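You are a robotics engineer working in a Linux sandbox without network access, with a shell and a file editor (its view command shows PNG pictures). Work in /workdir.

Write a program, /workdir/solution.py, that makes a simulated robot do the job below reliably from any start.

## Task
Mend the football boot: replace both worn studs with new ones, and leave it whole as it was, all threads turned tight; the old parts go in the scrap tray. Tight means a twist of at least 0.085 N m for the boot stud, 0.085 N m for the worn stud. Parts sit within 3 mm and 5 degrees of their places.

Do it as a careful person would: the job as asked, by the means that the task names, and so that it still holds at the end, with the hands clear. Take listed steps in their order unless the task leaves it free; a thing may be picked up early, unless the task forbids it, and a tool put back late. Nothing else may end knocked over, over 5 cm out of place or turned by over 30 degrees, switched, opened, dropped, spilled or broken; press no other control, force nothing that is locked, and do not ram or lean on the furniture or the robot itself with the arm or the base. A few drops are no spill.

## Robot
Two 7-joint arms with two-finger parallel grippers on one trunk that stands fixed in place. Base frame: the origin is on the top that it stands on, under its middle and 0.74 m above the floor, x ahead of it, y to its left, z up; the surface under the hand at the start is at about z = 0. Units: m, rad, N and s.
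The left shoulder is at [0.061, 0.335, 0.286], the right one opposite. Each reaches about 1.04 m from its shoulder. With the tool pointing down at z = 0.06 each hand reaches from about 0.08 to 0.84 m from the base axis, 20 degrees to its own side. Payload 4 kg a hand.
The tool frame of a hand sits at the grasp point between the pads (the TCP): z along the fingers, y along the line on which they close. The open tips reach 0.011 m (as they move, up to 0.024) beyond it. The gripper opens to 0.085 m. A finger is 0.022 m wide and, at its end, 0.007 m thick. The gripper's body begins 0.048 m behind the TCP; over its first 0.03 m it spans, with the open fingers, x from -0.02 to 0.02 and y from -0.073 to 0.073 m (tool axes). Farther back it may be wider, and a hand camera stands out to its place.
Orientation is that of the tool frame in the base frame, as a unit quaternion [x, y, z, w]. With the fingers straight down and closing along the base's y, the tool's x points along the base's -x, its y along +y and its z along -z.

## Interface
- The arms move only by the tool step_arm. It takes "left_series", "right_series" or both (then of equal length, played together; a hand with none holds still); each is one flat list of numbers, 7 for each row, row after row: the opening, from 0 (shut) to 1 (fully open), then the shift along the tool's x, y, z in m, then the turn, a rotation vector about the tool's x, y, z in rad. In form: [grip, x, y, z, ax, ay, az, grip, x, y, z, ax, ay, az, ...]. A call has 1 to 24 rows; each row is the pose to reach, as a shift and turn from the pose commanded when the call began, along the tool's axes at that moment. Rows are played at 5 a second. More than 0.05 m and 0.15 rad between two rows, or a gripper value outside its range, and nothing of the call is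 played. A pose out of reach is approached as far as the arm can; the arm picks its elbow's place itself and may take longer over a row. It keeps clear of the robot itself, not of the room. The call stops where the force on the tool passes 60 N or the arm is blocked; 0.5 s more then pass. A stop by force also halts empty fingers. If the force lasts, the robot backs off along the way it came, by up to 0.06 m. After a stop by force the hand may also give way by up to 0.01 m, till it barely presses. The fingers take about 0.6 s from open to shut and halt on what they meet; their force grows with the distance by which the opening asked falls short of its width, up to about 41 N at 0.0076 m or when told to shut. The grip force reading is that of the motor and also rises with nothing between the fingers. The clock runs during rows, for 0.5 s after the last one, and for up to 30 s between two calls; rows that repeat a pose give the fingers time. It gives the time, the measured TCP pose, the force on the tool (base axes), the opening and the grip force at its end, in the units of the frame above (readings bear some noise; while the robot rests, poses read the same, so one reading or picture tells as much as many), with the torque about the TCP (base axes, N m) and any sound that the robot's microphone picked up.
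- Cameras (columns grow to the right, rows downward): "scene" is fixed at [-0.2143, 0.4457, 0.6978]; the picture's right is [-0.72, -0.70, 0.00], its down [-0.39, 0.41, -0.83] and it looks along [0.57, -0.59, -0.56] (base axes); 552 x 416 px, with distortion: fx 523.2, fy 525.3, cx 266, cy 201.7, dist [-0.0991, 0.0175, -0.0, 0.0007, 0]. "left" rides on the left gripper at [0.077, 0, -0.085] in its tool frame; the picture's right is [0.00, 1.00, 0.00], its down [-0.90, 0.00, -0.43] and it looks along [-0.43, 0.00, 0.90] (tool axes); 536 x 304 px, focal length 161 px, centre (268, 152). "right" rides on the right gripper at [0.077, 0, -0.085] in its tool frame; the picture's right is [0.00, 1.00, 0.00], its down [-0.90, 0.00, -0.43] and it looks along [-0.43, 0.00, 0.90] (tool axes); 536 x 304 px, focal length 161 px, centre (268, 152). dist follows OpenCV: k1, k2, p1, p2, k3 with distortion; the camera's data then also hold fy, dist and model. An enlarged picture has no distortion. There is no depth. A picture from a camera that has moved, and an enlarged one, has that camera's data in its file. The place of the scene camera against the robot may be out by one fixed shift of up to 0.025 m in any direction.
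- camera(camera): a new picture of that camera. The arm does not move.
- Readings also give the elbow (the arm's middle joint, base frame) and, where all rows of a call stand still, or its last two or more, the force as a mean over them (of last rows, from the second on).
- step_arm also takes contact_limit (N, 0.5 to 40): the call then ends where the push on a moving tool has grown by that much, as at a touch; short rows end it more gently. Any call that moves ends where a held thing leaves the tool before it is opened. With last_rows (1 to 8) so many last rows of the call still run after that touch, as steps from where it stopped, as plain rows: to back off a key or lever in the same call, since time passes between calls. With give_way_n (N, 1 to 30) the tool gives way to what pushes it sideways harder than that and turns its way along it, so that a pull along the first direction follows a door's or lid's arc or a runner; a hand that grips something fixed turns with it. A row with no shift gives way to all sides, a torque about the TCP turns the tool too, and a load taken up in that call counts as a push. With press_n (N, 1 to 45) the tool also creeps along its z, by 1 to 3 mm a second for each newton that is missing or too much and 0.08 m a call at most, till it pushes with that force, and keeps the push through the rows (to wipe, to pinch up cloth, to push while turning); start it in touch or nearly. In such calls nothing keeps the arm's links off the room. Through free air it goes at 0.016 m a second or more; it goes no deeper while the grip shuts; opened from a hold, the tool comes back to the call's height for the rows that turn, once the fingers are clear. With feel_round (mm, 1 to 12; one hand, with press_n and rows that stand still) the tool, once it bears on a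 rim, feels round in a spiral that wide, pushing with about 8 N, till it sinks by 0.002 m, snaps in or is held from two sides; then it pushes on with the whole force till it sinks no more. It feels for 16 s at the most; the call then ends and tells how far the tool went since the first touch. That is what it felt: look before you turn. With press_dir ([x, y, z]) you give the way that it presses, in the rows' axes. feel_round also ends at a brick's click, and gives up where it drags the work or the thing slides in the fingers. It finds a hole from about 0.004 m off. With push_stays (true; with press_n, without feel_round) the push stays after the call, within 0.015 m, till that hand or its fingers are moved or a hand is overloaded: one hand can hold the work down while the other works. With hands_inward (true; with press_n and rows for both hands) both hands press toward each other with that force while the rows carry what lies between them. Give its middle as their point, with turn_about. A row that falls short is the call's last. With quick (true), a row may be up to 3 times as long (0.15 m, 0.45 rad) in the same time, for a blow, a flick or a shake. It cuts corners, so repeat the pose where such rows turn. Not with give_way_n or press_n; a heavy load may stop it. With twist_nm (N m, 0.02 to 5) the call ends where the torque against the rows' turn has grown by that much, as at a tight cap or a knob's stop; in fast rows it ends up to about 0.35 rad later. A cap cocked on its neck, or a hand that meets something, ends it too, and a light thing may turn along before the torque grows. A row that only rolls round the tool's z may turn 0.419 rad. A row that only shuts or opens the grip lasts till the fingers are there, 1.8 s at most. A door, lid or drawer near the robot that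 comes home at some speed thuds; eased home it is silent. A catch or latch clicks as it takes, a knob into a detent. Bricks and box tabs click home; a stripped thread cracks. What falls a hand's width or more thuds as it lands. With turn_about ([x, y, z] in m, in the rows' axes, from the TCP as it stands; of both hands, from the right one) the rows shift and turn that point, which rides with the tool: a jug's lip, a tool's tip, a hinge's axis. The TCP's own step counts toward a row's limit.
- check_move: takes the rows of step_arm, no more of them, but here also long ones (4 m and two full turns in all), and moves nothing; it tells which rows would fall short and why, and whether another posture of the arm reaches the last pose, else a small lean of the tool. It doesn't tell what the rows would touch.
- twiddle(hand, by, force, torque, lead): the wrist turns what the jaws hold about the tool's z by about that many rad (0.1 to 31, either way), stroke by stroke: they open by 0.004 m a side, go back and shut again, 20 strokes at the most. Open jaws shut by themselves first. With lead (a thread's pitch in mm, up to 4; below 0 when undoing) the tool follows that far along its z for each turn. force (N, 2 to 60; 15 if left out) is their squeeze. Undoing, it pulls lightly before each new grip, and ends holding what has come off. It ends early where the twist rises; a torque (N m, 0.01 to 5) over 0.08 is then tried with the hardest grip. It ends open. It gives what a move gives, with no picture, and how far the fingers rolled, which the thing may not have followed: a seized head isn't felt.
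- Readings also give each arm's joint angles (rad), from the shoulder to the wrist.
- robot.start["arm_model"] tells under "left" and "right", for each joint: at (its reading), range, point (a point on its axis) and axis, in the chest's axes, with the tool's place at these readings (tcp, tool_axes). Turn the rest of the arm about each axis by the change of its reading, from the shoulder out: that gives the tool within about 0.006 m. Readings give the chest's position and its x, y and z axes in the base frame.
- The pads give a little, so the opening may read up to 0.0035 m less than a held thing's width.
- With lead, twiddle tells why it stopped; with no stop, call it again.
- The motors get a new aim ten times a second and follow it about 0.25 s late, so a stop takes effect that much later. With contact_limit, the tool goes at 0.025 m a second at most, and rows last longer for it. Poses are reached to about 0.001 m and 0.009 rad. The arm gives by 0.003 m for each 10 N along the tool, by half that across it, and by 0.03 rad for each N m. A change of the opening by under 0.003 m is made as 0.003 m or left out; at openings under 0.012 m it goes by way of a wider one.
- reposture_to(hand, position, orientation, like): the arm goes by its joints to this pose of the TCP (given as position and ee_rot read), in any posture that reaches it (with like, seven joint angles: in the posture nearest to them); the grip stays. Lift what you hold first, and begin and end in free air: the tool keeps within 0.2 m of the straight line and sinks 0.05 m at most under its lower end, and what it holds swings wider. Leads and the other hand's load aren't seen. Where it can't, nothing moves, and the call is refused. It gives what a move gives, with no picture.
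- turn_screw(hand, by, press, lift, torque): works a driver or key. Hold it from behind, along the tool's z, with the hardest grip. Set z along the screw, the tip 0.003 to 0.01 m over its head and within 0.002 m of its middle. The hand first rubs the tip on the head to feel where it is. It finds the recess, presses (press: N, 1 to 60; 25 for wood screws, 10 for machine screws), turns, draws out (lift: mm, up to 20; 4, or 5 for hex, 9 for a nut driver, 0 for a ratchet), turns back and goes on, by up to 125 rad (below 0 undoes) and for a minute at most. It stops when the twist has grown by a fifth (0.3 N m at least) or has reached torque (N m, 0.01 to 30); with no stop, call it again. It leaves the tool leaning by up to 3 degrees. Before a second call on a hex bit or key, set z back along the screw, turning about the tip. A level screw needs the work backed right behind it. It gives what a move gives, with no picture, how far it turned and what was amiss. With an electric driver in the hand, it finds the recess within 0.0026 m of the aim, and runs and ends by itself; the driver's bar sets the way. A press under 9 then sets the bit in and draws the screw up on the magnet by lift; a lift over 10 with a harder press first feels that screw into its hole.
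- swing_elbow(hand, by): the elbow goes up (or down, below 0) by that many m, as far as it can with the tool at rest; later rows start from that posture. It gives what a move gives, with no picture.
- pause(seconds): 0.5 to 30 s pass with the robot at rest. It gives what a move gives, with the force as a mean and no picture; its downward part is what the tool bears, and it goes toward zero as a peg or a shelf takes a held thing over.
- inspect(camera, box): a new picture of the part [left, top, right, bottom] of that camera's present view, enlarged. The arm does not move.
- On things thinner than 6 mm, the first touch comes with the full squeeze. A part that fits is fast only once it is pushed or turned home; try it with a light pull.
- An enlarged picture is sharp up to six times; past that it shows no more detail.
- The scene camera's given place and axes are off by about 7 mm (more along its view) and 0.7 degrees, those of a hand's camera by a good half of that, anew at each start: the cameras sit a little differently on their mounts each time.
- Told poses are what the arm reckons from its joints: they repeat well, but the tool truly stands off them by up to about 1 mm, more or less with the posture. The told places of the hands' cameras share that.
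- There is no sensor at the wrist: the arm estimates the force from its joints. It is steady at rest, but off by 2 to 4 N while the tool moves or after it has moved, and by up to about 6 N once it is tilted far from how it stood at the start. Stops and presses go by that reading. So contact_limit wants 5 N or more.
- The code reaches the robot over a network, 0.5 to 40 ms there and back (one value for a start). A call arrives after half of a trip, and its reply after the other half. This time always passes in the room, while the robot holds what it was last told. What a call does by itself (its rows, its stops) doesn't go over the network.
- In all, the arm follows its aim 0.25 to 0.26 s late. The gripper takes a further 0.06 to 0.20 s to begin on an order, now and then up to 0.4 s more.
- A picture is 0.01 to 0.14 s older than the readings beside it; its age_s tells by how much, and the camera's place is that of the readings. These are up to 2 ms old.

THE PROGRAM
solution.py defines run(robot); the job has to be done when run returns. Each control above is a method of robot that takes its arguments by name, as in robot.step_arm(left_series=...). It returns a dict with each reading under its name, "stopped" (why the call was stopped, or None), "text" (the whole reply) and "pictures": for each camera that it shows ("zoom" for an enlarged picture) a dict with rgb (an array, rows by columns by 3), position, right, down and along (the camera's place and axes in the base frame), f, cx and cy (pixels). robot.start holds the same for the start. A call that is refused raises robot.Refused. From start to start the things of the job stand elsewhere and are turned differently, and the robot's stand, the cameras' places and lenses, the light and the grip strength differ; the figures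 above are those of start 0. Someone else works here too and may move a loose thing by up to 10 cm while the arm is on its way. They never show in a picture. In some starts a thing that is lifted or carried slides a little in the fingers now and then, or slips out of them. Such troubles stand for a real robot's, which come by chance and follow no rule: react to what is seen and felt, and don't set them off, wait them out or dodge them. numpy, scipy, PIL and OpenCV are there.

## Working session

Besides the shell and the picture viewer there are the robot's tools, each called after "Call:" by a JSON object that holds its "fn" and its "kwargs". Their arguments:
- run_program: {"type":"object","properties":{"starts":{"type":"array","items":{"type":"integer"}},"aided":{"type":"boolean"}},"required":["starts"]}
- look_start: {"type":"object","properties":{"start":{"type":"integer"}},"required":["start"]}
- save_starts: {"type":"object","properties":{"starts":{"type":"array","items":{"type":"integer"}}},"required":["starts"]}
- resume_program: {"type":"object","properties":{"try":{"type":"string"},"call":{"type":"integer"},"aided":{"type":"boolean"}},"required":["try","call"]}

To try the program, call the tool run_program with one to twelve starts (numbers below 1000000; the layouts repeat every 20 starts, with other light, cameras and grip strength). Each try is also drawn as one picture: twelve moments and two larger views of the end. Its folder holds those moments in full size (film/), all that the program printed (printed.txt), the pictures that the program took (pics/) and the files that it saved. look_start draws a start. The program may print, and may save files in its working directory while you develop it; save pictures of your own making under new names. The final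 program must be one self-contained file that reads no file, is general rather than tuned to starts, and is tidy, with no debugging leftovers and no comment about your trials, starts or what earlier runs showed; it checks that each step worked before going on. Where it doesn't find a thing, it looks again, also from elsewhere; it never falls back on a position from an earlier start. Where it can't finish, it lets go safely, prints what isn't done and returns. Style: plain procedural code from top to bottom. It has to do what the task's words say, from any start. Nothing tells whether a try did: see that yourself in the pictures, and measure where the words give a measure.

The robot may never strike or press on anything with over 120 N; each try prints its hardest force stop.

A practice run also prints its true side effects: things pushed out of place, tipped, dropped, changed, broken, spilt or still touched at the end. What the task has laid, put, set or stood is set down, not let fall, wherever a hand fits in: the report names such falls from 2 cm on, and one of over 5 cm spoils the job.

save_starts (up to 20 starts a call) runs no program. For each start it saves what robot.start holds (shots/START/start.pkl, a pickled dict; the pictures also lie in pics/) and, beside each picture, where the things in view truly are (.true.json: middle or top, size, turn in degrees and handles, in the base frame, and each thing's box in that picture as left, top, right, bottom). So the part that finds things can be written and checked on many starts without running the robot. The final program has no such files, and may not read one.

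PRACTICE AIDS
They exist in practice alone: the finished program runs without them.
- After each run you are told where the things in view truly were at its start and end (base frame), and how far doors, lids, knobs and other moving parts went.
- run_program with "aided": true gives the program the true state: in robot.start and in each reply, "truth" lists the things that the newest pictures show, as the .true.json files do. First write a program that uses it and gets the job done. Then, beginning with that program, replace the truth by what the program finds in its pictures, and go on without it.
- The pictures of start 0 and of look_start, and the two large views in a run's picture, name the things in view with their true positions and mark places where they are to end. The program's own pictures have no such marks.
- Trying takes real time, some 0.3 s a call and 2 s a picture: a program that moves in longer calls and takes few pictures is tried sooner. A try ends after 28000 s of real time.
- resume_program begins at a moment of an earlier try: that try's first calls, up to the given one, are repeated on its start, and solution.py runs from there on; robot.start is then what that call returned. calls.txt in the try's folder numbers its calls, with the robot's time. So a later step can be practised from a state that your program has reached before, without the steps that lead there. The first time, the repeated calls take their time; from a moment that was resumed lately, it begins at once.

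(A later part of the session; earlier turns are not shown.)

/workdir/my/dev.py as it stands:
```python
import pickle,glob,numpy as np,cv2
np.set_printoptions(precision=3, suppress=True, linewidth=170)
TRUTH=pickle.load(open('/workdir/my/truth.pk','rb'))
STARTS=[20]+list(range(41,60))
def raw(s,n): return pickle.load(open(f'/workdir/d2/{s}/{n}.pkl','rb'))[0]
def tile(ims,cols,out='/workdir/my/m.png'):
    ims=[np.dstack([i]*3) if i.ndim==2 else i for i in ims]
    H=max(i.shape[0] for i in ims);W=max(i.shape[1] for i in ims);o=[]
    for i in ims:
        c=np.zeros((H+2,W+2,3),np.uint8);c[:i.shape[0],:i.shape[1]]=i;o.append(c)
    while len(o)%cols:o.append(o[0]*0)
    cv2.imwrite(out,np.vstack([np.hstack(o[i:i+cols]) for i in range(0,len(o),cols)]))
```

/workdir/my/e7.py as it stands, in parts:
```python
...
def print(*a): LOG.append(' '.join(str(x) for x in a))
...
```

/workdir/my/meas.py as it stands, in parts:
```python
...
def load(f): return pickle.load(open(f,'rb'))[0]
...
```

```bash
cd /workdir; cat > my/main.py <<'E'
"""Mend the football boot: the worn studs go into the scrap tray and new ones are screwed in.

The left arm is parked; the right arm and its hand camera do the work. Lengths are in m, angles in
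rad, poses are 4 x 4 matrices in the base frame, and the bench is the level z = 0.
"""
import itertools

import cv2
import numpy as np
from scipy.optimize import minimize
from scipy.spatial.transform import Rotation

UP = np.array([0.0, 0.0, 1.0])

# A stud is a pin, a hexagon and a cone: (from, to, radius, radius, sides) along its axis, from the hexagon's middle.
PIN, HEXAGON = (-0.0087, -0.004, 0.002, 0.002, 12), (-0.004, 0.004, 0.0092, 0.0092, 6)
NEW_STUD = (PIN, HEXAGON, (0.004, 0.0134, 0.008, 0.0046, 18))
WORN_STUD = (PIN, HEXAGON, (0.004, 0.008, 0.008, 0.0065, 18))
LYING, SEATED, STARTED = 0.008, 0.128, 0.132  # heights of the hexagon's middle
CONE_LEAN = np.radians(12)  # a stud that rests on its cone points up by this much
PITCH_MM, TIGHT_NM = 0.8, 0.13

# Solids are upright prisms in their thing's own axes: (x, y, half length, half width, corner radius, bottom, top).
SOLE = [(-0.001, -0.090, 0.046, 0.048, 0.045, 0.068, 0.118), (0.001, -0.045, 0.049, 0.060, 0.048, 0.050, 0.118),
        (0, 0.050, 0.039, 0.089, 0.036, 0.040, 0.118)]
STAND = [(0, 0.066, 0.054, 0.075, 0, 0, 0.016), (0, 0.078, 0.025, 0.025, 0.025, 0, 0.05)]
SOCKETS = [(-0.019, 0.104), (0.0195, 0.104), (-0.028, -0.028), (0.033, -0.028), (-0.029, -0.081), (0.029, -0.081)]
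TRAY = [(0, 0, 0.065, 0.05, 0.01, 0, 0.004)]
TRAY_WALLS = [(x, 0, 0.002, 0.05, 0, 0, 0.028) for x in (-0.063, 0.063)] + [(0, y, 0.065, 0.002, 0, 0, 0.028) for y in (-0.048, 0.048)]
HOLDER = [(0, 0, 0.03, 0.06, 0, 0, 0.022)]
CHART = [(0, 0, 0.21, 0.097 - 0.0155 * i, 0, 0, 0.0445 * (i + 1)) for i in range(6)]
UNSEEN = [(0.6, 0, 0.35, 0.5, 0, 0, 0.27)]
ROOM = [(0, 0, 2, 2, 0, -1, 0), (0, 1.02, 2, 0.5, 0, 0, 1), (0, -1.05, 2, 0.5, 0, 0, 0.2), (1.05, 0, 0.5, 2, 0, 0, 0.09),
        (0, 0, 0.055, 0.055, 0.055, 0, 0.1), (-0.02, 0, 0.103, 0.03, 0, 0.075, 0.105), (-0.05, 0, 0.07, 0.03, 0.02, 0.1, 0.6),
        (0.06, -0.33, 0.055, 0.055, 0.055, 0, 0.34), (0.04, 0.33, 0.08, 0.07, 0.06, 0, 0.8)]
BENCH = (0.0, -0.46), (0.78, 0.46)

# Tints are (log red/green, log blue/green, log green), each less that of the bench's paint: (lowest, highest).
WHITE, RED = ((0.1, 0.12, 0), (0.32, 0.4, 3)), ((0.7, -1, -3), (3, 1, 3))
BROWN, PAINT = ((0.28, -0.25, -3), (0.62, 0.12, 3)), ((-0.12, -0.1, -3), (0.12, 0.1, 3))
# Each thing: the solids that give its outline, the height of that outline, its tint, and its further solids.
THINGS = {"boot": (SOLE, 0.118, WHITE, STAND), "tray": (TRAY, 0.028, RED, TRAY_WALLS),
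          "holder": (HOLDER, 0.022, BROWN, []), "chart": (CHART, 0, WHITE, [])}

# The hand as balls (x, y, z, radius) in the tool's axes; the y of a finger's balls counts from its pad.
FINGER = [(x, 0.007, z, 0.007) for x in (-0.004, 0.004) for z in (0.017, 0.006, -0.005, -0.016)]
HAND = [(0, side * y, z, 0.016) for side in (-1, 1) for y, z in ((0.028, -0.03), (0.04, -0.048), (0.052, -0.068))] + [
    (0, 0, -0.066, 0.024), (-0.04, 0, -0.097, 0.021), (-0.04, 0, -0.115, 0.021), (0.083, 0, -0.1, 0.027), (0.055, 0, -0.11, 0.02),
    (0.058, -0.022, -0.156, 0.032), (0.058, 0.022, -0.156, 0.032)] + [(0, 0, -z, 0.044) for z in np.arange(0.11, 0.32, 0.04)]
FINGERTIP = np.array([0, 0, 0.024])
CAMERA = np.array([0.077, 0, -0.085])
WIDE, AJAR, SHUT = 0.085, 0.032, 0.0
FITTING_TILT = np.radians(60)  # a lying stud taken at this tilt, over its cone, can be set upright into the boot
STAND_OFF = np.linspace(0.1, 0, 5)

# Poses from which the bench is surveyed: (TCP, heading and tilt in degrees).
LOOKOUTS = [((0.23, -0.08, 0.34), 180, -5), ((0.25, 0.10, 0.34), 100, -8), ((0.37, -0.06, 0.34), 0, -10), ((0.28, -0.27, 0.34), -80, -5)]
OTHER_LOOKOUTS = [((0.20, -0.20, 0.32), 160, -10), ((0.27, 0.18, 0.32), 130, 0), ((0.40, 0.04, 0.33), 20, 0), ((0.36, -0.33, 0.32), -55, -12)]

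known = {}


class Stuck(Exception):
    """The job cannot go on."""


# ---------------------------------------------------------------- poses and the arm's model

def pose_of(position, axes):
    pose = np.zeros(axes.shape[:-2] + (4, 4))
    pose[..., :3, :3], pose[..., :3, 3], pose[..., 3, 3] = axes, position, 1
    return pose


def tool_at(point, offset, heading, tilt):
    """Poses that bring offset (tool axes) to point, with the camera's side at heading and the fingers tilted that way."""
    heading, tilt = np.broadcast_arrays(heading, tilt)
    angles = np.column_stack([heading.ravel(), np.full(heading.size, np.pi), tilt.ravel()])
    axes = Rotation.from_euler("ZXY", angles).as_matrix().reshape(heading.shape + (3, 3))
    return pose_of(point - (axes @ np.asarray(offset)[..., None])[..., 0], axes)


def raised(pose, height):
    return pose_of(pose[..., :3, 3] + height * UP, pose[..., :3, :3])


def backed(pose, distance):
    return pose_of(pose[..., :3, 3] - distance * pose[..., :3, 2], pose[..., :3, :3])


def approach(poses):
    return np.stack([backed(poses, distance) for distance in STAND_OFF], -3)


def combinations(*choices):
    return [np.array(column) for column in zip(*itertools.product(*choices))]


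def wrapped(angle):
    return (angle + np.pi) % (2 * np.pi) - np.pi


def forward(joints, hand="right"):
    """The points and axes of the seven joints, and the tool's pose, for each row of joint angles."""
    model = known["robot"].start["arm_model"][hand]
    turn, shift = np.tile(np.eye(3), (len(joints), 1, 1)), np.array(known["robot"].start["chest position"])
    points, axes = [], []
    for angle, rest, point, axis in zip(np.transpose(joints), model["at"], model["point"], model["axis"]):
        points.append(turn @ point + shift)
        axes.append(turn @ axis)
        turn = turn @ Rotation.from_rotvec(np.outer(angle - rest, axis)).as_matrix()
        shift = points[-1] - turn @ point
    return np.stack(points, 1), np.stack(axes, 1), pose_of(turn @ model["tcp"] + shift, turn @ np.transpose(model["tool_axes"]))


def inverse(poses, joints, rounds):
    """Joint angles near the given ones for these poses, and whether each pose is reached well within the ranges."""
    for _ in range(rounds):
        points, axes, tool = forward(joints)
        turn = Rotation.from_matrix(poses[:, :3, :3] @ tool[:, :3, :3].transpose(0, 2, 1)).as_rotvec()
        error = np.hstack([poses[:, :3, 3] - tool[:, :3, 3], 0.3 * turn])
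        effect = np.concatenate([np.cross(axes, tool[:, None, :3, 3] - points), 0.3 * axes], 2)
        effect[:, 2] = 0  # the elbow stays up
        step = (effect @ np.linalg.solve(effect.transpose(0, 2, 1) @ effect + 1e-4 * np.eye(6), error[..., None]))[..., 0]
        joints = joints + step / np.maximum(1, 2 * abs(step).max(1, keepdims=True))
    low, high = np.transpose(known["robot"].start["arm_model"]["right"]["range"]) + [[0.08], [-0.08]]
    joints = wrapped(joints)
    reached = (abs(error).max(1) < 0.001) & ((joints > low) & (joints < high)).all(1)
    return np.clip(joints, low, high), reached


# ---------------------------------------------------------------- room to move

def outside(solid, place, points):
    """Distance in plan from points to a solid of a thing that stands at place (x, y, heading); below 0 inside."""
    x, y, half_x, half_y, corner = solid[:5]
    dx, dy, cos, sin = points[..., 0] - place[0], points[..., 1] - place[1], np.cos(place[2]), np.sin(place[2])
    u, v = abs(cos * dx + sin * dy - x) - half_x + corner, abs(cos * dy - sin * dx - y) - half_y + corner
    return np.hypot(np.maximum(u, 0), np.maximum(v, 0)) + np.minimum(np.maximum(u, v), 0) - corner


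def distance_to_things(points, above=-1.0, target=None):
    """Distance from points to the nearest solid that is higher than above; a stud at target does not count."""
    solids = [(solid, (0, 0, 0)) for solid in ROOM + ([] if "chart" in known["places"] else UNSEEN)]
    for name, place in known["places"].items():
        solids += [(solid, place) for solid in THINGS[name][0] + THINGS[name][3]]
    for x, y, z in known["sockets"] + [stud[:3, 3] for _, stud in known["loose"]]:
        if target is None or np.hypot(x - target[0], y - target[1]) > 0.012:
            solids.append(((x, y, 0.01, 0.01, 0.01, z - 0.008, z + 0.012), (0, 0, 0)))
    nearest = np.full(points.shape[:-1], 1.0)
    for solid, place in solids:
        if solid[6] > above:
            over = np.maximum(solid[5] - points[..., 2], points[..., 2] - solid[6])
            nearest = np.minimum(nearest, np.hypot(np.maximum(outside(solid, place, points), 0), np.maximum(over, 0)))
    return nearest


def room(joints, gap=AJAR, target=None):
    """The least distance from the arm to anything, for each row of joint angles.

    With a target, the stud there does not count, and the fingers may come near what it rests on.
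    """
    points, _, tool = forward(joints)
    fingers = np.array([(x, side * (gap / 2 + y), z, radius) for x, y, z, radius in FINGER for side in (-1, 1)])
    share = np.linspace(0, 1, 6)[:, None]
    least = distance_to_things(points[:, 3:4] * (1 - share) + points[:, 5:6] * share).min(1) - 0.052
    for balls, above in ((fingers, -1 if target is None else target[2] - 0.007), (np.array(HAND), -1)):
        middles = balls[:, :3] @ tool[:, :3, :3].transpose(0, 2, 1) + tool[:, None, :3, 3]
        least = np.minimum(least, (distance_to_things(middles, above, target) - balls[:, 3]).min(1))
    return least


def in_sight(eyes, point):
    line = np.linspace(point, eyes, 100)
    return distance_to_things(line, point[2] - 0.007, point).min(0) > 0.005


def rate(paths, target, gap=AJAR):
    """For each tool path: the arm's room along it (-1 if out of reach) and the joint angles for its first pose."""
    paths = np.concatenate([paths, paths])
    wrist = backed(paths[:, 0], 0.31)[:, :3, 3] - known["robot"].start["arm_model"]["right"]["point"][0]
    joints = np.tile([0, 0.4, 0, 1.7, 0, 1.0, 0], (len(paths), 1))
    joints[:, 0] = np.arctan2(wrist[:, 1], wrist[:, 0])
    joints[:len(paths) // 2] = inverse(paths[:len(paths) // 2, 0], joints[:len(paths) // 2], 20)[0]
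    joints[len(paths) // 2:] = joints[:len(paths) // 2] * [1, 1, 1, 1, 1, -1, 1] + [0, 0, 0, 0, np.pi, 0, np.pi]
    first = joints = inverse(paths[:, 0], joints, 6)[0]
    least = np.full(len(paths), 1.0)
    for poses in paths.transpose(1, 0, 2, 3):
        before, live = joints.copy(), np.flatnonzero(least > -0.005)
        if len(live):
            joints = joints.copy()
            joints[live], reached = inverse(poses[live], joints[live], 5)
            sound = reached & (abs(joints - before)[live].max(1) < 1) & (abs(joints[live, 5]) > 0.3)
            least[live] = np.minimum(least[live], np.where(sound, room(joints[live], gap, target), -1))
    merit = (np.minimum(least, 0.015) - 0.001 * abs(first[:, 4])).reshape(2, -1)
    chosen = merit.argmax(0) * merit.shape[1] + np.arange(merit.shape[1])
    return least[chosen], first[chosen]


def route(start, goal):
    """Joint angles to pass through from start to goal, lifting the arm at either end as needed, or None."""
    def lifts(joints):
        tool = forward([joints])[2][0]
        straight = inverse(np.array([raised(tool, height) for height in (0.08, 0.16, 0.26)]), np.tile(joints, (3, 1)), 10)[0]
        return [joints, *straight, *(joints - [0, back, 0, bend, 0, 0, 0] for back, bend in ((0.3, 0), (0.6, 0), (0.7, -0.3)))]

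    def free(a, b):
        line = np.linspace(a, b, 2 + int(abs(b - a).max() / 0.04))
        from_ends = np.minimum(abs(line - start).max(1), abs(line - goal).max(1))
        return (room(line, gap) > np.minimum(0.025, tightest - 0.002 + 0.05 * from_ends)).all()

    gap = known["reading"]["right_finger_gap"]
    tightest = room([start, goal], gap).min()
    ways = [[start, a, b, goal] for a in lifts(start) for b in lifts(goal)]
    for way in sorted(ways, key=lambda way: sum(step + 0.2 for step in abs(np.diff(way, axis=0)).max(1) if step > 0)):
        if all(free(a, b) for a, b in zip(way, way[1:])):
            return way
    return None


# ---------------------------------------------------------------- moving

def act(control, **arguments):
    known["reading"] = getattr(known["robot"], control)(**arguments)
    return known["reading"]


def tool_pose():
    reading = known["reading"]
    return pose_of(reading["right_position"], Rotation.from_quat(reading["right_ee_rot"]).as_matrix())


def move(pose, step=0.02, **limits):
    """Moves the tool straight to pose; tells why it stopped short, or None."""
    change = np.linalg.inv(tool_pose()) @ pose
    change = np.concatenate([change[:3, 3], Rotation.from_matrix(change[:3, :3]).as_rotvec()])
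    rows = int(np.clip(np.ceil(max(np.linalg.norm(change[:3]) / step, np.linalg.norm(change[3:]) / 0.08)), 1, 24))
    series = [float(value) for row in range(1, rows + 1) for value in (known["gap"] / WIDE, *change * row / rows)]
    return act("step_arm", right_series=series, **limits)["stopped"]


def set_gap(gap):
    if gap != known["gap"]:
        known["gap"] = gap
        act("step_arm", right_series=[gap / WIDE, 0, 0, 0, 0, 0, 0] * 3)


def holding():
    return known["gap"] == SHUT and 0.009 < known["reading"]["right_finger_gap"] < 0.025


def swing(joints, hand="right"):
    pose = forward([joints], hand)[2][0]
    return act("reposture_to", hand=hand, position=pose[:3, 3].tolist(),
               orientation=Rotation.from_matrix(pose[:3, :3]).as_quat().tolist(), like=np.asarray(joints).tolist())["stopped"]


def travel(goal):
    """Takes the arm to these joint angles by a free way; tells whether it got there."""
    for _ in range(3):
        way = route(np.array(known["reading"]["right_joint angles"]), goal)
        if way is None:
            return False
        stages = [stage for a, b in zip(way, way[1:]) for stage in np.linspace(a, b, 1 + int(np.ceil(abs(b - a)[:6].max())))[1:]]
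        try:
            if not any(swing(stage) for stage in stages):
                return True
        except known["robot"].Refused:
            return False
    return False


def go_to_best(paths, target, wish=0.0, least_room=0.001, gap=AJAR):
    """Travels to the start of the roomiest and nearest of these paths; gives its index, or None."""
    space, joints = rate(paths, target, gap)
    way = abs(joints - known["reading"]["right_joint angles"]).max(1)
    merit = np.minimum(space, 0.015) - 0.001 * way + wish
    for index in [index for index in np.argsort(-merit) if space[index] >= least_room][:6]:
        if travel(joints[index]):
            return index
    return None


# ---------------------------------------------------------------- seeing

def camera_pose(view):
    told = np.column_stack([view["right"], view["down"], view["along"]])
    shift, roll = known["mount"][:3], known["mount"][3]
    return view["position"] + told @ shift, told @ Rotation.from_euler("z", roll).as_matrix()


def project(view, points):
    place, axes = camera_pose(view)
    seen = (points - place) @ axes
    return view["f"] * seen[..., :2] / np.maximum(seen[..., 2:], 1e-3) + [view["cx"] - 0.5, view["cy"] - 0.5]


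def sample(view, image, points):
    return cv2.remap(image, np.float32(project(view, points)), None, cv2.INTER_LINEAR, borderValue=(np.nan,) * 4)


def level_grid(low, high, step, height):
    x, y = np.meshgrid(np.arange(low[0], high[0], step), np.arange(low[1], high[1], step), indexing="ij")
    return np.dstack([x, y, np.full_like(x, height)])


def tinted(tints, limits):
    return ((tints > limits[0]) & (tints < limits[1])).all(-1)


def with_tints(view):
    red, green, blue = np.log(cv2.GaussianBlur(np.float32(view["rgb"]), (0, 0), 0.7) + 4).transpose(2, 0, 1)
    tints = np.dstack([red - green, blue - green, green])
    paint = (red - green < -0.06) & (blue - green < -0.15)
    usual = np.median(tints[paint] if paint.any() else tints.reshape(-1, 3), 0)
    usual[:2] = known.setdefault("paint", usual[:2].copy())
    return dict(view, tints=tints - usual)


def picture():
    return with_tints(known["robot"].camera(camera="right")["pictures"]["right"])


def close_up(point):
    """An enlarged picture round a point, or None if the camera does not face it."""
    last, tool = known["first view"], tool_pose() @ np.linalg.inv(known["first tool"])
    u, v = project(last, (point - tool[:3, 3]) @ tool[:3, :3]) if True else (0, 0)
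    height, width = last["rgb"].shape[:2]
    if not (8 < u < width - 8 and 8 < v < height - 8):
        return None
    left, top = int(np.clip(u - 53, 0, width - 106)), int(np.clip(v - 30, 0, height - 60))
    return with_tints(known["robot"].inspect(camera="right", box=[left, top, left + 106, top + 60])["pictures"]["zoom"])


def calibrate(views):
    """Finds how the camera sits on its mount from the outlines of the open fingers, which are dark in every view."""
    light = np.log(cv2.GaussianBlur(np.max([view["rgb"] for view in views], 0).mean(2, dtype=np.float32), (0, 0), 0.6) + 1)
    rim = np.linspace([(0.009, 0.044, 0.0085), (0.005, 0.043, 0.011), (-0.011, 0.043, 0.003)],
                      [(0.009, 0.049, 0.0085), (-0.005, 0.043, 0.011), (-0.011, 0.043, -0.022)], 10)
    outward = np.array([(0.0004, 0, 0.0006), (0, -0.0007, 0), (0, -0.0007, 0)])
    tool = tool_pose()
    inner, outer = (np.concatenate([side, side * [1, -1, 1]]) @ tool[:3, :3].T + tool[:3, 3] for side in (rim - outward, rim + outward))

    def contrast(mount):
        known["mount"] = np.array(mount)
        return np.mean(sample(views[-1], light, inner) - sample(views[-1], light, outer))

    shifts = np.arange(-0.012, 0.0121, 0.001)
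    rough = min(itertools.product(shifts, shifts, shifts[::3], [0]), key=contrast)
    known["mount"] = minimize(contrast, rough, method="Powell", options={"direc": np.diag([0.001, 0.001, 0.001, 0.01])}).x


def find_thing(views, name):
    """The place (x, y, heading) where the thing's outline best parts its tint from the bench's paint, or None."""
    solids, height, tint, _ = THINGS[name]
    grid = level_grid(*BENCH, 0.002, height)
    tints = np.array([sample(view, view["tints"], grid) for view in views])
    evidence = cv2.GaussianBlur(np.float32(np.where(tinted(tints, PAINT).any(0), -1, tinted(tints, tint).any(0))), (0, 0), 2)
    size = 0.002 * int(max(np.hypot(abs(solid[0]) + solid[2], abs(solid[1]) + solid[3]) for solid in solids) / 0.002 + 8)
    patch = level_grid((-size, -size), (size + 0.001, size + 0.001), 0.002, 0)
    best, place = 0.7, None
    for heading in np.radians(np.arange(0, 360 if name == "boot" else 180, 1.5)):
        distance = np.min([outside(solid, (0, 0, heading), patch) for solid in solids], 0)
        inner, ring = distance <= 0, (distance > 0) & (distance < 0.012)
        score = cv2.filter2D(evidence, -1, np.float32(inner / inner.sum() - 0.5 * ring / ring.sum()), borderType=cv2.BORDER_CONSTANT)
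        if score.max() > best:
            best, place = score.max(), np.array([*grid.reshape(-1, 3)[score.argmax(), :2], heading])
    return place


def on_thing(name, x, y, height):
    place = known["places"][name]
    return Rotation.from_euler("z", place[2]).apply([x, y, height]) + [place[0], place[1], 0]


def stud_edges(shape, eye):
    """Points and directions of the edges of a stud that show from the direction eye, all in the stud's axes."""
    lines = []
    for low, high, low_radius, high_radius, sides in shape:
        angle = np.arange(sides) * 2 * np.pi / sides
        ring = np.column_stack([np.cos(angle), np.sin(angle), np.zeros(sides)])
        foot, top = ring * low_radius + low * UP, ring * high_radius + high * UP
        faces = np.cross(np.roll(foot, -1, 0) - foot, top - foot) @ eye > 0
        lengthwise = faces | np.roll(faces, 1) if sides == 6 else faces ^ np.roll(faces, 1)
        lines += zip(foot[lengthwise], top[lengthwise])
        for corners, end_shows in ((foot, eye[2] < 0), (top, eye[2] > 0)):
            if sides == 6 or abs(corners[0, 2]) > HEXAGON[1]:
                lines += zip(corners[faces | end_shows], np.roll(corners, -1, 0)[faces | end_shows])
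    counts = [max(1, round(np.linalg.norm(b - a) / 0.0013)) for a, b in lines]
    points, directions = np.array([(a + (b - a) * (i + 0.5) / count, b - a) for (a, b), count in zip(lines, counts)
                                   for i in range(count)]).transpose(1, 0, 2)
    rays = points[:, None] + np.arange(0.001, 0.02, 0.001)[:, None] * eye
    radius = np.max([np.interp(rays[..., 2], part[:2], part[2:4], 0, 0) * np.cos(np.pi / part[4]) for part in shape], 0)
    shown = (np.hypot(rays[..., 0], rays[..., 1]) > radius - 0.0002).all(1)
    return points[shown], directions[shown]


def fit_stud(view, shape, near, attitudes, spread=0.009):
    """The pose of a stud, level with the point near, whose edges best follow those in the view, and how well (0 to 1)."""
    eye = camera_pose(view)[0] - near
    for step, spread in ((0.001, spread), (0.0003, 0.0016)):
        blur = max(0.8, 0.5 * step * view["f"] / np.linalg.norm(eye))
        down, across = np.gradient(cv2.GaussianBlur(view["tints"] * np.float32([1.5, 2.5, 1]), (0, 0), blur) * blur, axis=(0, 1))
        field = np.dstack([(across ** 2 - down ** 2).sum(2), (2 * across * down).sum(2)])
        field /= (across ** 2 + down ** 2).sum(2, keepdims=True) + 0.02 ** 2
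        middles = level_grid(near[:2] - spread, near[:2] + spread, step, near[2]).reshape(-1, 3)
        scores = []
        for axes in attitudes:
            points, directions = (part @ axes.T for part in stud_edges(shape, eye @ axes / np.linalg.norm(eye)))
            du, dv = (project(view, near + points + 0.1 * directions) - project(view, near + points)).T
            wanted = np.column_stack([dv ** 2 - du ** 2, -2 * du * dv]) / (du ** 2 + dv ** 2 + 1e-9)[:, None]
            scores.append((np.nan_to_num(sample(view, field, middles[:, None] + points)) * wanted).sum(2).mean(1))
        attitude, middle = np.unravel_index(np.argmax(scores), np.shape(scores))
        near, axes = middles[middle], attitudes[attitude]
        attitudes = Rotation.from_euler("z", np.arange(-8, 9, 2)[:, None], degrees=True).as_matrix() @ axes
    return pose_of(near, axes), np.max(scores)


def stud_tint(view, stud):
    return np.median(np.nan_to_num(sample(view, view["tints"], level_grid((-0.004, -0.004), (0.0041, 0.0041), 0.001, 0.004) + stud[:3, 3])), (0, 1))


def lying_stud(shape, near):
    """Looks closely for a stud of this shape that lies at about this point; gives its pose, or None."""
    view = close_up(near)
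    if view is None:
        return None
    heading, lean = combinations(np.radians(np.arange(0, 360, 10)), (0, CONE_LEAN))
    stud, score = fit_stud(view, shape, near, Rotation.from_euler("ZY", np.column_stack([heading, lean - np.pi / 2])).as_matrix())
    return stud if score > 0.35 and tinted(stud_tint(view, stud), BROWN) == (shape is WORN_STUD) else None


def upright_stud(shape, near):
    view = close_up(near)
    stud, score = fit_stud(view, shape, near, Rotation.from_euler("z", np.arange(0, 60, 10)[:, None], degrees=True).as_matrix())
    return stud if score > 0.3 and tinted(stud_tint(view, stud), BROWN) == (shape is WORN_STUD) else None


def stud_spots(view):
    """Points on the bench where something small and grey shows, the plainest first."""
    grid = level_grid(*BENCH, 0.002, LYING)
    blue = cv2.GaussianBlur(np.nan_to_num(sample(view, view["tints"], grid)[..., 1]), (0, 0), 1)
    small = cv2.GaussianBlur(cv2.morphologyEx(blue, cv2.MORPH_TOPHAT, cv2.getStructuringElement(cv2.MORPH_ELLIPSE, (15, 15))), (0, 0), 2)
    peaks = (small == cv2.dilate(small, np.ones((9, 9)))) & (small > 0.07) & (project(view, grid)[..., 1] < 175)
    return [spot for spot in grid[peaks][np.argsort(-small[peaks])] if in_sight(camera_pose(view)[0], spot)]


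def survey(lookouts, shape=None):
    """Looks over the bench from all round and notes where the things stand and where studs of this shape lie."""
    set_gap(known["gap"] and WIDE)
    views, found = [], []
    for point, heading, tilt in lookouts:
        if go_to_best(tool_at(point, np.zeros(3), np.radians([[heading]]), np.radians(tilt)), None) is None:
            continue
        views.append(picture())
        known.setdefault("first view", views[0])
        known.setdefault("first tool", tool_pose())
        for spot in stud_spots(views[-1])[:5] if shape else []:
            if all(np.linalg.norm(spot - stud[:3, 3]) > 0.014 for stud in found):
                stud = lying_stud(shape, spot)
                found += [] if stud is None else [stud]
    if not views:
        raise Stuck("the arm finds no way to look over the bench")
    if "boot" not in known["places"]:
        calibrate(views)
    for name in THINGS:
        place = None if name == "boot" and name in known["places"] else find_thing(views, name)
        if place is not None:
            known["places"][name] = place
    known["loose"] = [(shape, stud) for stud in found]
    return views


# ---------------------------------------------------------------- handling

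def pointing(stud):
    """The heading of a lying stud's pin."""
    return np.arctan2(-stud[1, 2], -stud[0, 2])


def grasps(middle, heading, turn, tilt):
    """Tool poses that take a lying stud, with the camera's side turned from its pin by turn."""
    turn, tilt = np.broadcast_arrays(turn, tilt)
    fitting = (turn == 0) & (tilt == FITTING_TILT)
    ahead, higher = np.where(fitting, 0.0035, 0.01 * np.sin(tilt)), 0.002 + 0.011 * abs(np.sin(tilt)) - LYING
    offset = FINGERTIP - np.stack([ahead * np.cos(tilt) + higher * np.sin(tilt), 0.002 * np.sin(turn),
                                   ahead * np.sin(tilt) - higher * np.cos(tilt)], -1)
    return tool_at(middle, offset, heading + turn, tilt)


def take(shape, stud):
    """Takes a lying stud, for fitting if there is room; notes how it is held. Tells whether it is in the hand."""
    set_gap(AJAR)
    turn, tilt = combinations(np.arange(4) * np.pi / 2, np.radians(np.arange(-45, 61, 15)))
    for _ in range(4):
        paths = approach(grasps(stud[:3, 3], pointing(stud), turn, tilt))
        fitting = (turn == 0) & (tilt == FITTING_TILT) & (shape is NEW_STUD)
        seen = in_sight((paths[:, 0] @ [*CAMERA, 1])[:, :3], stud[:3, 3])
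        wish = 0.012 * fitting + 0.02 * seen - 0.003 * abs(np.sin(turn)) - 0.002 * abs(tilt)
        best = go_to_best(paths, stud[:3, 3], wish)
        if best is None:
            return False
        expected, stud = stud, lying_stud(shape, stud[:3, 3]) if seen[best] else stud
        if stud is None:
            return False
        if abs(wrapped(pointing(stud) - pointing(expected))) < 0.2:
            break
    else:
        return False
    grasp = grasps(stud[:3, 3], pointing(stud), turn[best], tilt[best])
    move(backed(grasp, STAND_OFF[0]))
    if not move(backed(grasp, 0.006), contact_limit=10):
        move(grasp, 0.002, contact_limit=7)
        set_gap(SHUT)
    known["held"] = {"offset": (np.linalg.inv(tool_pose()) @ stud)[:3, 3] * [1, 0, 1], "turn": turn[best], "tilt": tilt[best],
                     "lean": np.arcsin(-stud[2, 2]), "fitting": fitting[best]}
    known["loose"] = [(kind, other) for kind, other in known["loose"] if np.linalg.norm(other[:3, 3] - stud[:3, 3]) > 0.014]
    move(backed(raised(grasp, 0.003), 0.005))
    move(backed(grasp, STAND_OFF[0]), contact_limit=20)
    return holding()


def set_down(pose):
    """From the start of the approach to pose, lowers the stud till it touches, lets go and backs off."""
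    move(backed(raised(pose, 0.006), 0), contact_limit=10)
    move(raised(pose, -0.008), 0.001, contact_limit=6)
    held = holding()
    set_gap(AJAR)
    move(backed(raised(pose, 0.003), 0))
    move(backed(pose, STAND_OFF[0]), contact_limit=20)
    return held


def lay_in_the_open():
    """Lays the held stud where there is room to take it for fitting; gives the pose that it should have, or None."""
    held = known["held"]
    spots = level_grid((0.12, -0.42), (0.52, 0.3), 0.04, LYING).reshape(-1, 3)
    spot, heading = combinations(spots[distance_to_things(spots, 0) > 0.04], np.radians(np.arange(0, 360, 30)))
    space = rate(approach(grasps(spot, heading, np.zeros_like(heading), FITTING_TILT)), None if False else np.array([9, 9, LYING]))[0]
    spot, heading, space = (column[space > 0.008] for column in (spot, heading, space))
    poses = tool_at(spot, held["offset"], heading + held["turn"], held["tilt"])
    best = go_to_best(approach(poses), np.array([9, 9, LYING]), np.minimum(space, 0.015), 0.008) if len(spot) else None
    if best is None:
        raise Stuck("there is no room on the bench to lay a stud down")
    if not set_down(poses[best]):
        return None
    return pose_of(spot[best], Rotation.from_euler("ZY", [heading[best], -np.pi / 2]).as_matrix())


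def over_socket(socket, shape, height):
    """Brings the open hand upright over a socket and looks for a stud of this shape in it; gives the tool pose that grips it, or None."""
    set_gap(AJAR)
    headings = np.radians(np.arange(0, 360, 15))
    middle, offset = np.array([*socket[:2], height]), FINGERTIP - 0.0025 * UP
    grips = tool_at(middle, offset, headings, 0)
    best = go_to_best(np.stack([raised(grips, lift) for lift in (0.05, 0.02, 0)], 1), middle)
    if best is None:
        raise Stuck("the hand cannot get over a socket of the boot")
    stud = upright_stud(shape, middle)
    return None if stud is None else tool_at(stud[:3, 3], offset, headings[best], 0)


def lower_onto(grip):
    move(raised(grip, 0.02))
    blocked = move(raised(grip, 0.003), 0.004, contact_limit=8)
    return not blocked and not move(grip, 0.001, contact_limit=8)


def unscrew(socket):
    """Turns the worn stud out of a socket and lifts it off."""
    for force in (30, 45, 60):
        grip = over_socket(socket, WORN_STUD, SEATED)
        if grip is None:
            continue
        socket[:2] = grip[:2, 3]
        lower_onto(grip)
        for _ in range(4):
            stopped = act("twiddle", hand="right", by=-20, force=force, lead=-PITCH_MM * 1.15)["stopped"] or ""
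            if "come off" in stopped:
                known["gap"] = SHUT
                break
        move(raised(tool_pose(), 0.05), 0.004, contact_limit=15)
        if known["gap"] == SHUT:
            known["held"] = {"offset": FINGERTIP - 0.002 * UP}
            return
    raise Stuck("a worn stud does not come out")


def scrap(side):
    """Sets the held stud down in the tray, towards one of its ends; tells whether it was let go there."""
    for _ in range(4):
        spots = [on_thing("tray", side * x, y, 0.013) for x in (0.02, 0) for y in (0, -0.012, 0.012)]
        spot, heading, tilt = combinations(spots, np.radians(np.arange(0, 360, 30)), np.radians([0, 20, -20, 40]))
        poses = tool_at(spot, known["held"]["offset"], heading, tilt)
        best = go_to_best(approach(poses), spots[0], 0.002 * (spot == spots[0]).all(1) - 0.005 * abs(tilt))
        if not holding():
            return False
        place = None if best is None else find_thing([picture()], "tray")
        if place is None:
            survey(LOOKOUTS)
        elif np.linalg.norm(place[:2] - known["places"]["tray"][:2]) < 0.012:
            return set_down(poses[best])
        else:
            known["places"]["tray"] = place
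    raise Stuck("the hand cannot get to the scrap tray")


def start_thread(socket):
    """Sets the held stud into a socket and turns it till a pull shows that its thread has caught; lets go only then."""
    held, turn = known["held"], np.radians(-50)
    middle, headings = np.array([*socket[:2], STARTED]), np.radians(np.arange(0, 360, 15))

    def seat(heading, shift=0):
        return tool_at(middle + shift, held["offset"], heading, held["tilt"] - held["lean"] - np.pi / 2)

    paths = np.stack([seat(headings, 0.04 * UP), seat(headings), seat(headings + turn / 2), seat(headings + turn)], 1)
    best = go_to_best(paths, middle)
    if best is None:
        raise Stuck("the hand cannot bring a new stud to its socket")
    heading = headings[best]
    for ahead, aside in ((0, 0), (0.003, 0), (-0.003, 0), (0, 0.003), (0, -0.003), (0.006, 0), (-0.006, 0)):
        if not holding():
            return False
        shift = Rotation.from_euler("z", heading).apply([ahead, aside, 0])
        move(seat(heading, shift + 0.009 * UP), 0.005, contact_limit=8)
        move(seat(heading, shift + 0.005 * UP))
        move(seat(heading, shift - 0.008 * UP), 0.001, contact_limit=7)
        down = -tool_pose()[2, :3]
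        series = [float(value) for row in range(11) for value in (0, 0, 0, 0, *down * -turn * max(0, row - 2) / 8)]
        act("step_arm", right_series=series, turn_about=held["offset"].tolist(), press_n=6, press_dir=down.tolist())
        if move(raised(tool_pose(), 0.008), 0.001, contact_limit=12) and holding():
            set_gap(AJAR)
            move(raised(tool_pose(), 0.04))
            return True
    move(seat(heading, 0.04 * UP))
    return False


def tighten(socket):
    """Turns a started stud home; tells whether it stands in its socket."""
    grip = over_socket(socket, NEW_STUD, STARTED)
    if grip is None:
        return False
    lower_onto(grip)
    turned = 0
    for _ in range(6):
        reply = act("twiddle", hand="right", by=31, force=15, lead=PITCH_MM, torque=TIGHT_NM)
        turned += reply["fingers rolled"]
        if "torque" in (reply["stopped"] or "") and reply["fingers rolled"] < 1.5:
            break
    move(raised(tool_pose(), 0.05))
    if turned < 24:
        raise Stuck("a new stud does not go home")
    return True


def fetch(shape):
    """Finds a loose stud of this shape and takes it; a new one is laid down and taken again till it is held for fitting."""
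    for lookouts in (LOOKOUTS, OTHER_LOOKOUTS) * 3:
        survey(lookouts, shape)
        for _, stud in list(known["loose"]):
            for _ in range(3):
                if not take(shape, stud):
                    break
                if shape is WORN_STUD or known["held"]["fitting"]:
                    return
                stud = lay_in_the_open()
                if stud is None:
                    break
    raise Stuck("no loose stud can be found and taken")


def mend():
    start = known["reading"]
    swing([0, -0.2, 0, 0.9, 0, 0.9, start["left_joint angles"][6]], "left")
    move(raised(tool_pose(), max(0, 0.38 - tool_pose()[2, 3])))
    views = survey(LOOKOUTS)
    known["sockets"] = [on_thing("boot", x, y, SEATED) for x, y in SOCKETS]
    worn = [socket for socket in known["sockets"] if np.median([tinted(stud_tint(view, pose_of(socket, np.eye(3))), BROWN) for view in views]) >= 0.5]
    for socket, side in zip(worn, (1, -1)):
        unscrew(socket)
        while not scrap(side):
            fetch(WORN_STUD)
    for socket in worn:
        for _ in range(4):
            fetch(NEW_STUD)
            if start_thread(socket) and tighten(socket):
                break
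            if holding():
                lay_in_the_open()
        else:
            raise Stuck("a new stud does not take in its socket")


def run(robot):
    known.clear()
    known.update(robot=robot, reading=robot.start, gap=WIDE, mount=np.zeros(4), places={}, sockets=[], loose=[])
    try:
        mend()
    except (Stuck, robot.Refused) as trouble:
        print("Not done:", trouble)
E
sed -i 's/\[heading, lean - np.pi \/ 2\]/[heading, -lean - np.pi \/ 2]/' my/main.py
cat > my/t11.py <<'E'
exec(open('my/dev.py').read()); exec(open('my/main.py').read())
import time,types
def setup(L):
    d=pickle.load(open(f'shots/{L}/start.pkl','rb')); T=TRUTH[L]
    known.clear(); known.update(robot=types.SimpleNamespace(start=d),reading=dict(d),gap=WIDE,mount=np.zeros(4),places={n:np.array(T[n]) for n in THINGS},loose=[])
    known['sockets']=[on_thing("boot", x, y, SEATED) for x, y in SOCKETS]
    known['loose']=[(NEW_STUD,pose_of([t[0]+.002*np.cos(t[2]),t[1]+.002*np.sin(t[2]),LYING],Rotation.from_euler("ZY",[t[2],-np.pi/2]).as_matrix())) for t in T['loose']]
    return T
if __name__=='__main__':
  setup(0)
  for p,h,t in LOOKOUTS+OTHER_LOOKOUTS: print(rate(tool_at(p,np.zeros(3),np.radians([[h]]),np.radians(t)),None))
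  turn, tilt = combinations(np.arange(4) * np.pi / 2, np.radians(np.arange(-45, 61, 15)))
  for L in range(20):
    T=setup(L); o=[]; t0=time.time()
    hub=rate(tool_at(LOOKOUTS[3][0],np.zeros(3),np.radians([[LOOKOUTS[3][1]]]),np.radians(-5)),None)[1][0]; known['reading']['right_finger_gap']=AJAR
    for _,stud in known['loose']:
        paths=approach(grasps(stud[:3,3],pointing(stud),turn,tilt)); sp,q=rate(paths,stud[:3,3]); seen=in_sight((paths[:, 0] @ [*CAMERA, 1])[:, :3], stud[:3, 3])
        f=np.flatnonzero((turn==0)&(tilt==FITTING_TILT))[0]; b=np.argmax(np.minimum(sp,.015)+.02*seen-0.003*abs(np.sin(turn))-.002*abs(tilt))
        w=route(hub,q[b])
        o.append('fit %5.0f n %2d best %3.0f t%3.0f %3.0f s%d r%s'%(sp[f]*1000,(sp>0.003).sum(),sp[b]*1000,np.degrees(turn[b]),np.degrees(tilt[b]),seen[b],w and '%.1f'%abs(np.diff(w,axis=0)).max(1).sum()))
    print(L,' | '.join(o),'%.1fs'%(time.time()-t0))
E
python my/t11.py
```

```text
(array([0.108]), array([[ 1.047, -0.05 ,  0.   ,  1.805,  0.078,  1.343,  2.079]]))
(array([0.116]), array([[1.199, 0.475, 0.   , 1.139, 0.072, 1.647, 0.547]]))
(array([0.142]), array([[ 0.636,  0.341,  0.   ,  1.349, -0.103,  1.592, -0.63 ]]))
(array([0.122]), array([[ 0.143, -0.199,  0.   ,  1.93 , -0.088,  1.414, -1.525]]))
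(array([0.081]), array([[ 1.02 , -0.327,  0.   ,  2.088,  0.175,  1.348,  1.736]]))
(array([0.087]), array([[ 1.178,  0.599,  0.   ,  0.984, -0.   ,  1.559,  1.091]]))
(array([0.119]), array([[ 0.825,  0.466,  0.   ,  1.176, -0.   ,  1.5  , -0.476]]))
(array([0.158]), array([[-0.159,  0.089,  0.   ,  1.746, -0.151,  1.454, -0.772]]))
0 fit -1000 n  1 best   7 t 90   0 s1 r0.7 | fit -1000 n  4 best  13 t270 -30 s1 r0.9 0.1s
1 fit -1000 n  0 best  -7 t  0  15 s1 r1.2 | fit   -16 n  0 best  -7 t180  15 s1 r4.3 0.2s
2 fit   -16 n  5 best  17 t 90  15 s1 r1.4 | fit -1000 n  0 best  -7 t  0 -30 s0 r1.8 0.1s
3 fit   -51 n  3 best  17 t180 -15 s1 r2.7 | fit -1000 n  0 best -10 t180  15 s1 r1.5 0.2s
4 fit   -24 n  5 best  34 t 90  15 s1 r1.3 | fit -1000 n  0 best  -6 t 90 -30 s1 r1.9 0.2s
5 fit   -16 n  0 best  -6 t  0   0 s1 r1.2 | fit -1000 n  9 best  41 t 90 -15 s1 r0.7 0.1s
6 fit -1000 n  0 best  -1 t270 -15 s1 r0.7 | fit   -16 n  4 best  29 t  0 -15 s1 r2.6 0.1s
7 fit -1000 n  9 best  24 t  0 -15 s1 r1.7 | fit -1000 n  0 best  -8 t  0 -15 s1 r1.7 0.1s
8 fit   -44 n  0 best   0 t180  15 s1 r4.1 | fit -1000 n  1 best   5 t270  30 s1 r3.5 0.2s
9 fit   -10 n  4 best  16 t270   0 s1 r1.6 | fit   -52 n  0 best   3 t  0 -15 s1 r3.1 0.1s
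10 fit -1000 n 10 best  34 t180   0 s1 r1.4 | fit   -24 n  7 best   8 t  0   0 s1 r1.0 0.1s
11 fit -1000 n  0 best  -7 t 90   0 s1 r0.8 | fit -1000 n  0 best  -5 t  0   0 s1 r2.2 0.1s
12 fit -1000 n  0 best  -7 t  0  15 s1 r1.4 | fit   -52 n  0 best  -5 t180  30 s1 r4.2 0.1s
13 fit   -21 n  7 best  15 t  0   0 s1 r2.4 | fit   -44 n  0 best  -7 t  0   0 s1 r4.0 0.1s
14 fit   -21 n  8 best  15 t  0   0 s1 r3.6 | fit    -2 n  8 best  20 t  0  30 s1 r3.6 0.2s
15 fit -1000 n  2 best   6 t270 -30 s1 r0.9 | fit   -52 n  6 best  18 t 90 -15 s1 r0.9 0.1s
16 fit -1000 n  5 best   8 t 90  30 s1 r3.1 | fit   -52 n  0 best  -7 t  0  15 s1 r4.5 0.1s
17 fit -1000 n  0 best  -6 t  0 -30 s1 r1.5 | fit -1000 n  9 best  23 t180 -15 s1 r1.6 0.1s
18 fit -1000 n  2 best  11 t270  30 s1 r4.0 | fit   -35 n  1 best  10 t270   0 s1 r1.4 0.1s
19 fit   -34 n  0 best   0 t180  15 s1 r1.4 | fit -1000 n  0 best  -3 t180  45 s1 r3.6 0.2s
```

```bash
cd /workdir; cat > my/t12.py <<'E'
__name__='x'; exec(open('my/t11.py').read())
import sys
L,k=int(sys.argv[1]),int(sys.argv[2]); setup(L); stud=known['loose'][k][1]; print(stud[:3,3],np.degrees(pointing(stud)))
turn, tilt = combinations(np.arange(4) * np.pi / 2, np.radians(np.arange(-45, 61, 15)))
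P=grasps(stud[:3,3],pointing(stud),turn,tilt)
wrist = backed(P, 0.31)[:, :3, 3] - known["robot"].start["arm_model"]["right"]["point"][0]
q=np.tile([0, 0.4, 0, 1.7, 0, 1.0, 0], (len(P), 1)); q[:,0]=np.arctan2(wrist[:, 1], wrist[:, 0]); q,ok=inverse(P,q,20)
H=np.array(HAND); F=np.array([(x, side * (AJAR / 2 + y), z, radius) for x, y, z, radius in FINGER for side in (-1, 1)])
sp=rate(approach(P),stud[:3,3])[0]
for i in range(len(P)):
    d=distance_to_things(H[:,:3]@P[i,:3,:3].T+P[i,:3,3],-1,stud[:3,3])-H[:,3]; f=distance_to_things(F[:,:3]@P[i,:3,:3].T+P[i,:3,3],0.001,stud[:3,3])-F[:,3]
    if d.min()>-0.012: print('%3.0f %3.0f'%(np.degrees(turn[i]),np.degrees(tilt[i])),ok[i],q[i].round(1),'hand %.0f'%(d.min()*1000),H[d.argmin(),:3]*1000,'fing %.0f'%(f.min()*1000),'rate %.0f'%(sp[i]*1000))
E
python my/t12.py 1 1; python my/t12.py 3 1;  python my/t12.py 12 0
```

```text
[ 0.227 -0.026  0.008] 12.0
  0  30 False [ 1.5  0.7  0.   2.4  1.8  0.5 -3. ] hand 1 [  83.    0. -100.] fing 34 rate -9
  0  45 False [1.8 0.9 0.  2.5 1.8 0.8 2.9] hand -1 [   0.    0. -310.] fing 35 rate -1000
 90  60 False [ 0.1  1.2  0.   2.5 -1.8  1.1 -2.5] hand -6 [-40.   0. -97.] fing 11 rate -1000
180 -30 True [1.5 0.7 0.  2.4 1.8 0.5 0. ] hand -2 [  58.   22. -156.] fing 34 rate -9
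180 -15 True [1.3 0.6 0.  2.3 1.2 0.2 0.8] hand 3 [-40.   0. -97.] fing 29 rate -1000
[ 0.235 -0.206  0.008] 75.0
  0  15 False [ 0.3  0.6  0.   2.5 -2.6  0.5 -2.6] hand 0 [  83.    0. -100.] fing 10 rate -1000
  0  30 False [-0.2  0.9  0.   2.5 -2.4  0.8 -2.1] hand 16 [  0.  28. -30.] fing 7 rate -1000
  0  45 False [-0.7  1.2  0.   2.5 -2.   0.8 -1.9] hand 10 [  0.  28. -30.] fing 2 rate -1000
  0  60 False [-1.   1.3  0.   2.5 -1.5  0.7 -2.2] hand 1 [  0.  28. -30.] fing -6 rate -1000
 90 -45 False [ 1.8  1.   0.   2.5  1.7  0.7 -0.8] hand 12 [  83.    0. -100.] fing 0 rate -1000
 90 -30 False [ 1.5  0.8  0.   2.5  2.1  0.6 -0.8] hand 22 [  0. -28. -30.] fing 0 rate -1000
 90 -15 False [ 1.   0.6  0.   2.5  2.4  0.4 -0.5] hand 11 [  0.  52. -68.] fing 0 rate -1000
 90   0 False [0.6 0.5 0.  2.5 0.  0.  2.3] hand -8 [  0.  52. -68.] fing 1 rate -1000
180 -45 False [-0.7  1.2  0.   2.5 -2.   0.8  1.2] hand 10 [  0. -28. -30.] fing 2 rate -1000
180 -30 False [-0.2  0.9  0.   2.5 -2.4  0.8  1. ] hand 16 [  0. -28. -30.] fing 7 rate -1000
180 -15 False [ 0.3  0.6  0.   2.5 -2.6  0.5  0.5] hand 19 [-40.   0. -97.] fing 10 rate -1000
180   0 False [ 0.6  0.5  0.   2.5  0.   0.  -2.5] hand -5 [-40.   0. -97.] fing 12 rate -1000
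270   0 False [ 0.6  0.5  0.   2.5  0.   0.  -0.9] hand -8 [  0. -52. -68.] fing 1 rate -1000
270  15 False [1.  0.6 0.  2.5 2.4 0.4 2.6] hand 11 [  0. -52. -68.] fing 0 rate -1000
270  30 False [1.5 0.8 0.  2.5 2.1 0.6 2.4] hand 22 [  0.  28. -30.] fing 0 rate -1000
270  45 False [1.8 1.  0.  2.5 1.7 0.7 2.3] hand 23 [  0.  28. -30.] fing 0 rate -1000
270  60 False [2.  1.2 0.  2.5 1.3 0.8 2.5] hand 16 [-40.   0. -97.] fing 0 rate -18
[ 0.314 -0.169  0.008] -126.00000000000003
  0 -45 False [-0.2  1.4  0.   2.5 -2.4  1.6  1. ] hand 10 [  0. -28. -30.] fing -7 rate -1000
  0 -30 False [ 0.2  0.8  0.   2.5 -2.7  0.9  0.4] hand 16 [  0. -28. -30.] fing -7 rate -1000
  0 -15 False [ 0.4  0.6  0.   2.5 -2.6  0.3  0. ] hand 8 [-40.   0. -97.] fing -7 rate -1000
  0   0 True [ 0.6  0.6  0.   2.3  0.   0.2 -2.8] hand -9 [-40.   0. -97.] fing -7 rate -8
 90 -45 True [ 0.1  0.9  0.   1.9 -0.5  1.1 -0.2] hand 10 [  0.  28. -30.] fing -7 rate -10
 90 -30 True [ 0.2  0.7  0.   2.1 -0.5  0.8 -0.3] hand 16 [  0.  28. -30.] fing -7 rate -7
 90 -15 True [ 0.3  0.6  0.   2.2 -0.5  0.5 -0.5] hand 9 [-40.   0. -97.] fing -7 rate -7
 90   0 True [ 0.6  0.6  0.   2.3  0.   0.2 -1.2] hand -8 [-40.   0. -97.] fing -7 rate -7
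180   0 True [0.6 0.6 0.  2.3 0.  0.2 0.4] hand -9 [  83.    0. -100.] fing -7 rate -8
180  15 False [ 0.4  0.6  0.   2.5  0.5 -0.3 -0. ] hand 3 [  83.    0. -100.] fing -7 rate -1000
180  30 False [ 0.2  0.8  0.   2.5 -2.7  0.9 -2.7] hand 16 [  0.  28. -30.] fing -7 rate -1000
180  45 False [-0.2  1.4  0.   2.5 -2.4  1.6 -2.1] hand 10 [  0.  28. -30.] fing -7 rate -1000
180  60 False [-0.6  1.7  0.   2.5 -2.1  1.5 -1.7] hand 1 [  0.  28. -30.] fing -7 rate -1000
270   0 True [0.6 0.6 0.  2.3 0.  0.2 2. ] hand -9 [  83.    0. -100.] fing -7 rate -7
270  15 True [ 0.3  0.6  0.   2.2 -0.5  0.5  2.6] hand 3 [  83.    0. -100.] fing -7 rate -7
270  30 True [ 0.2  0.7  0.   2.1 -0.5  0.8  2.8] hand 16 [  0. -28. -30.] fing -7 rate -7
270  45 True [ 0.1  0.9  0.   1.9 -0.5  1.1  2.9] hand 10 [  0. -28. -30.] fing -7 rate -7
270  60 True [-0.   1.1  0.   1.7 -0.5  1.3  2.9] hand -5 [   0.    0. -230.] fing -7 rate -5
```

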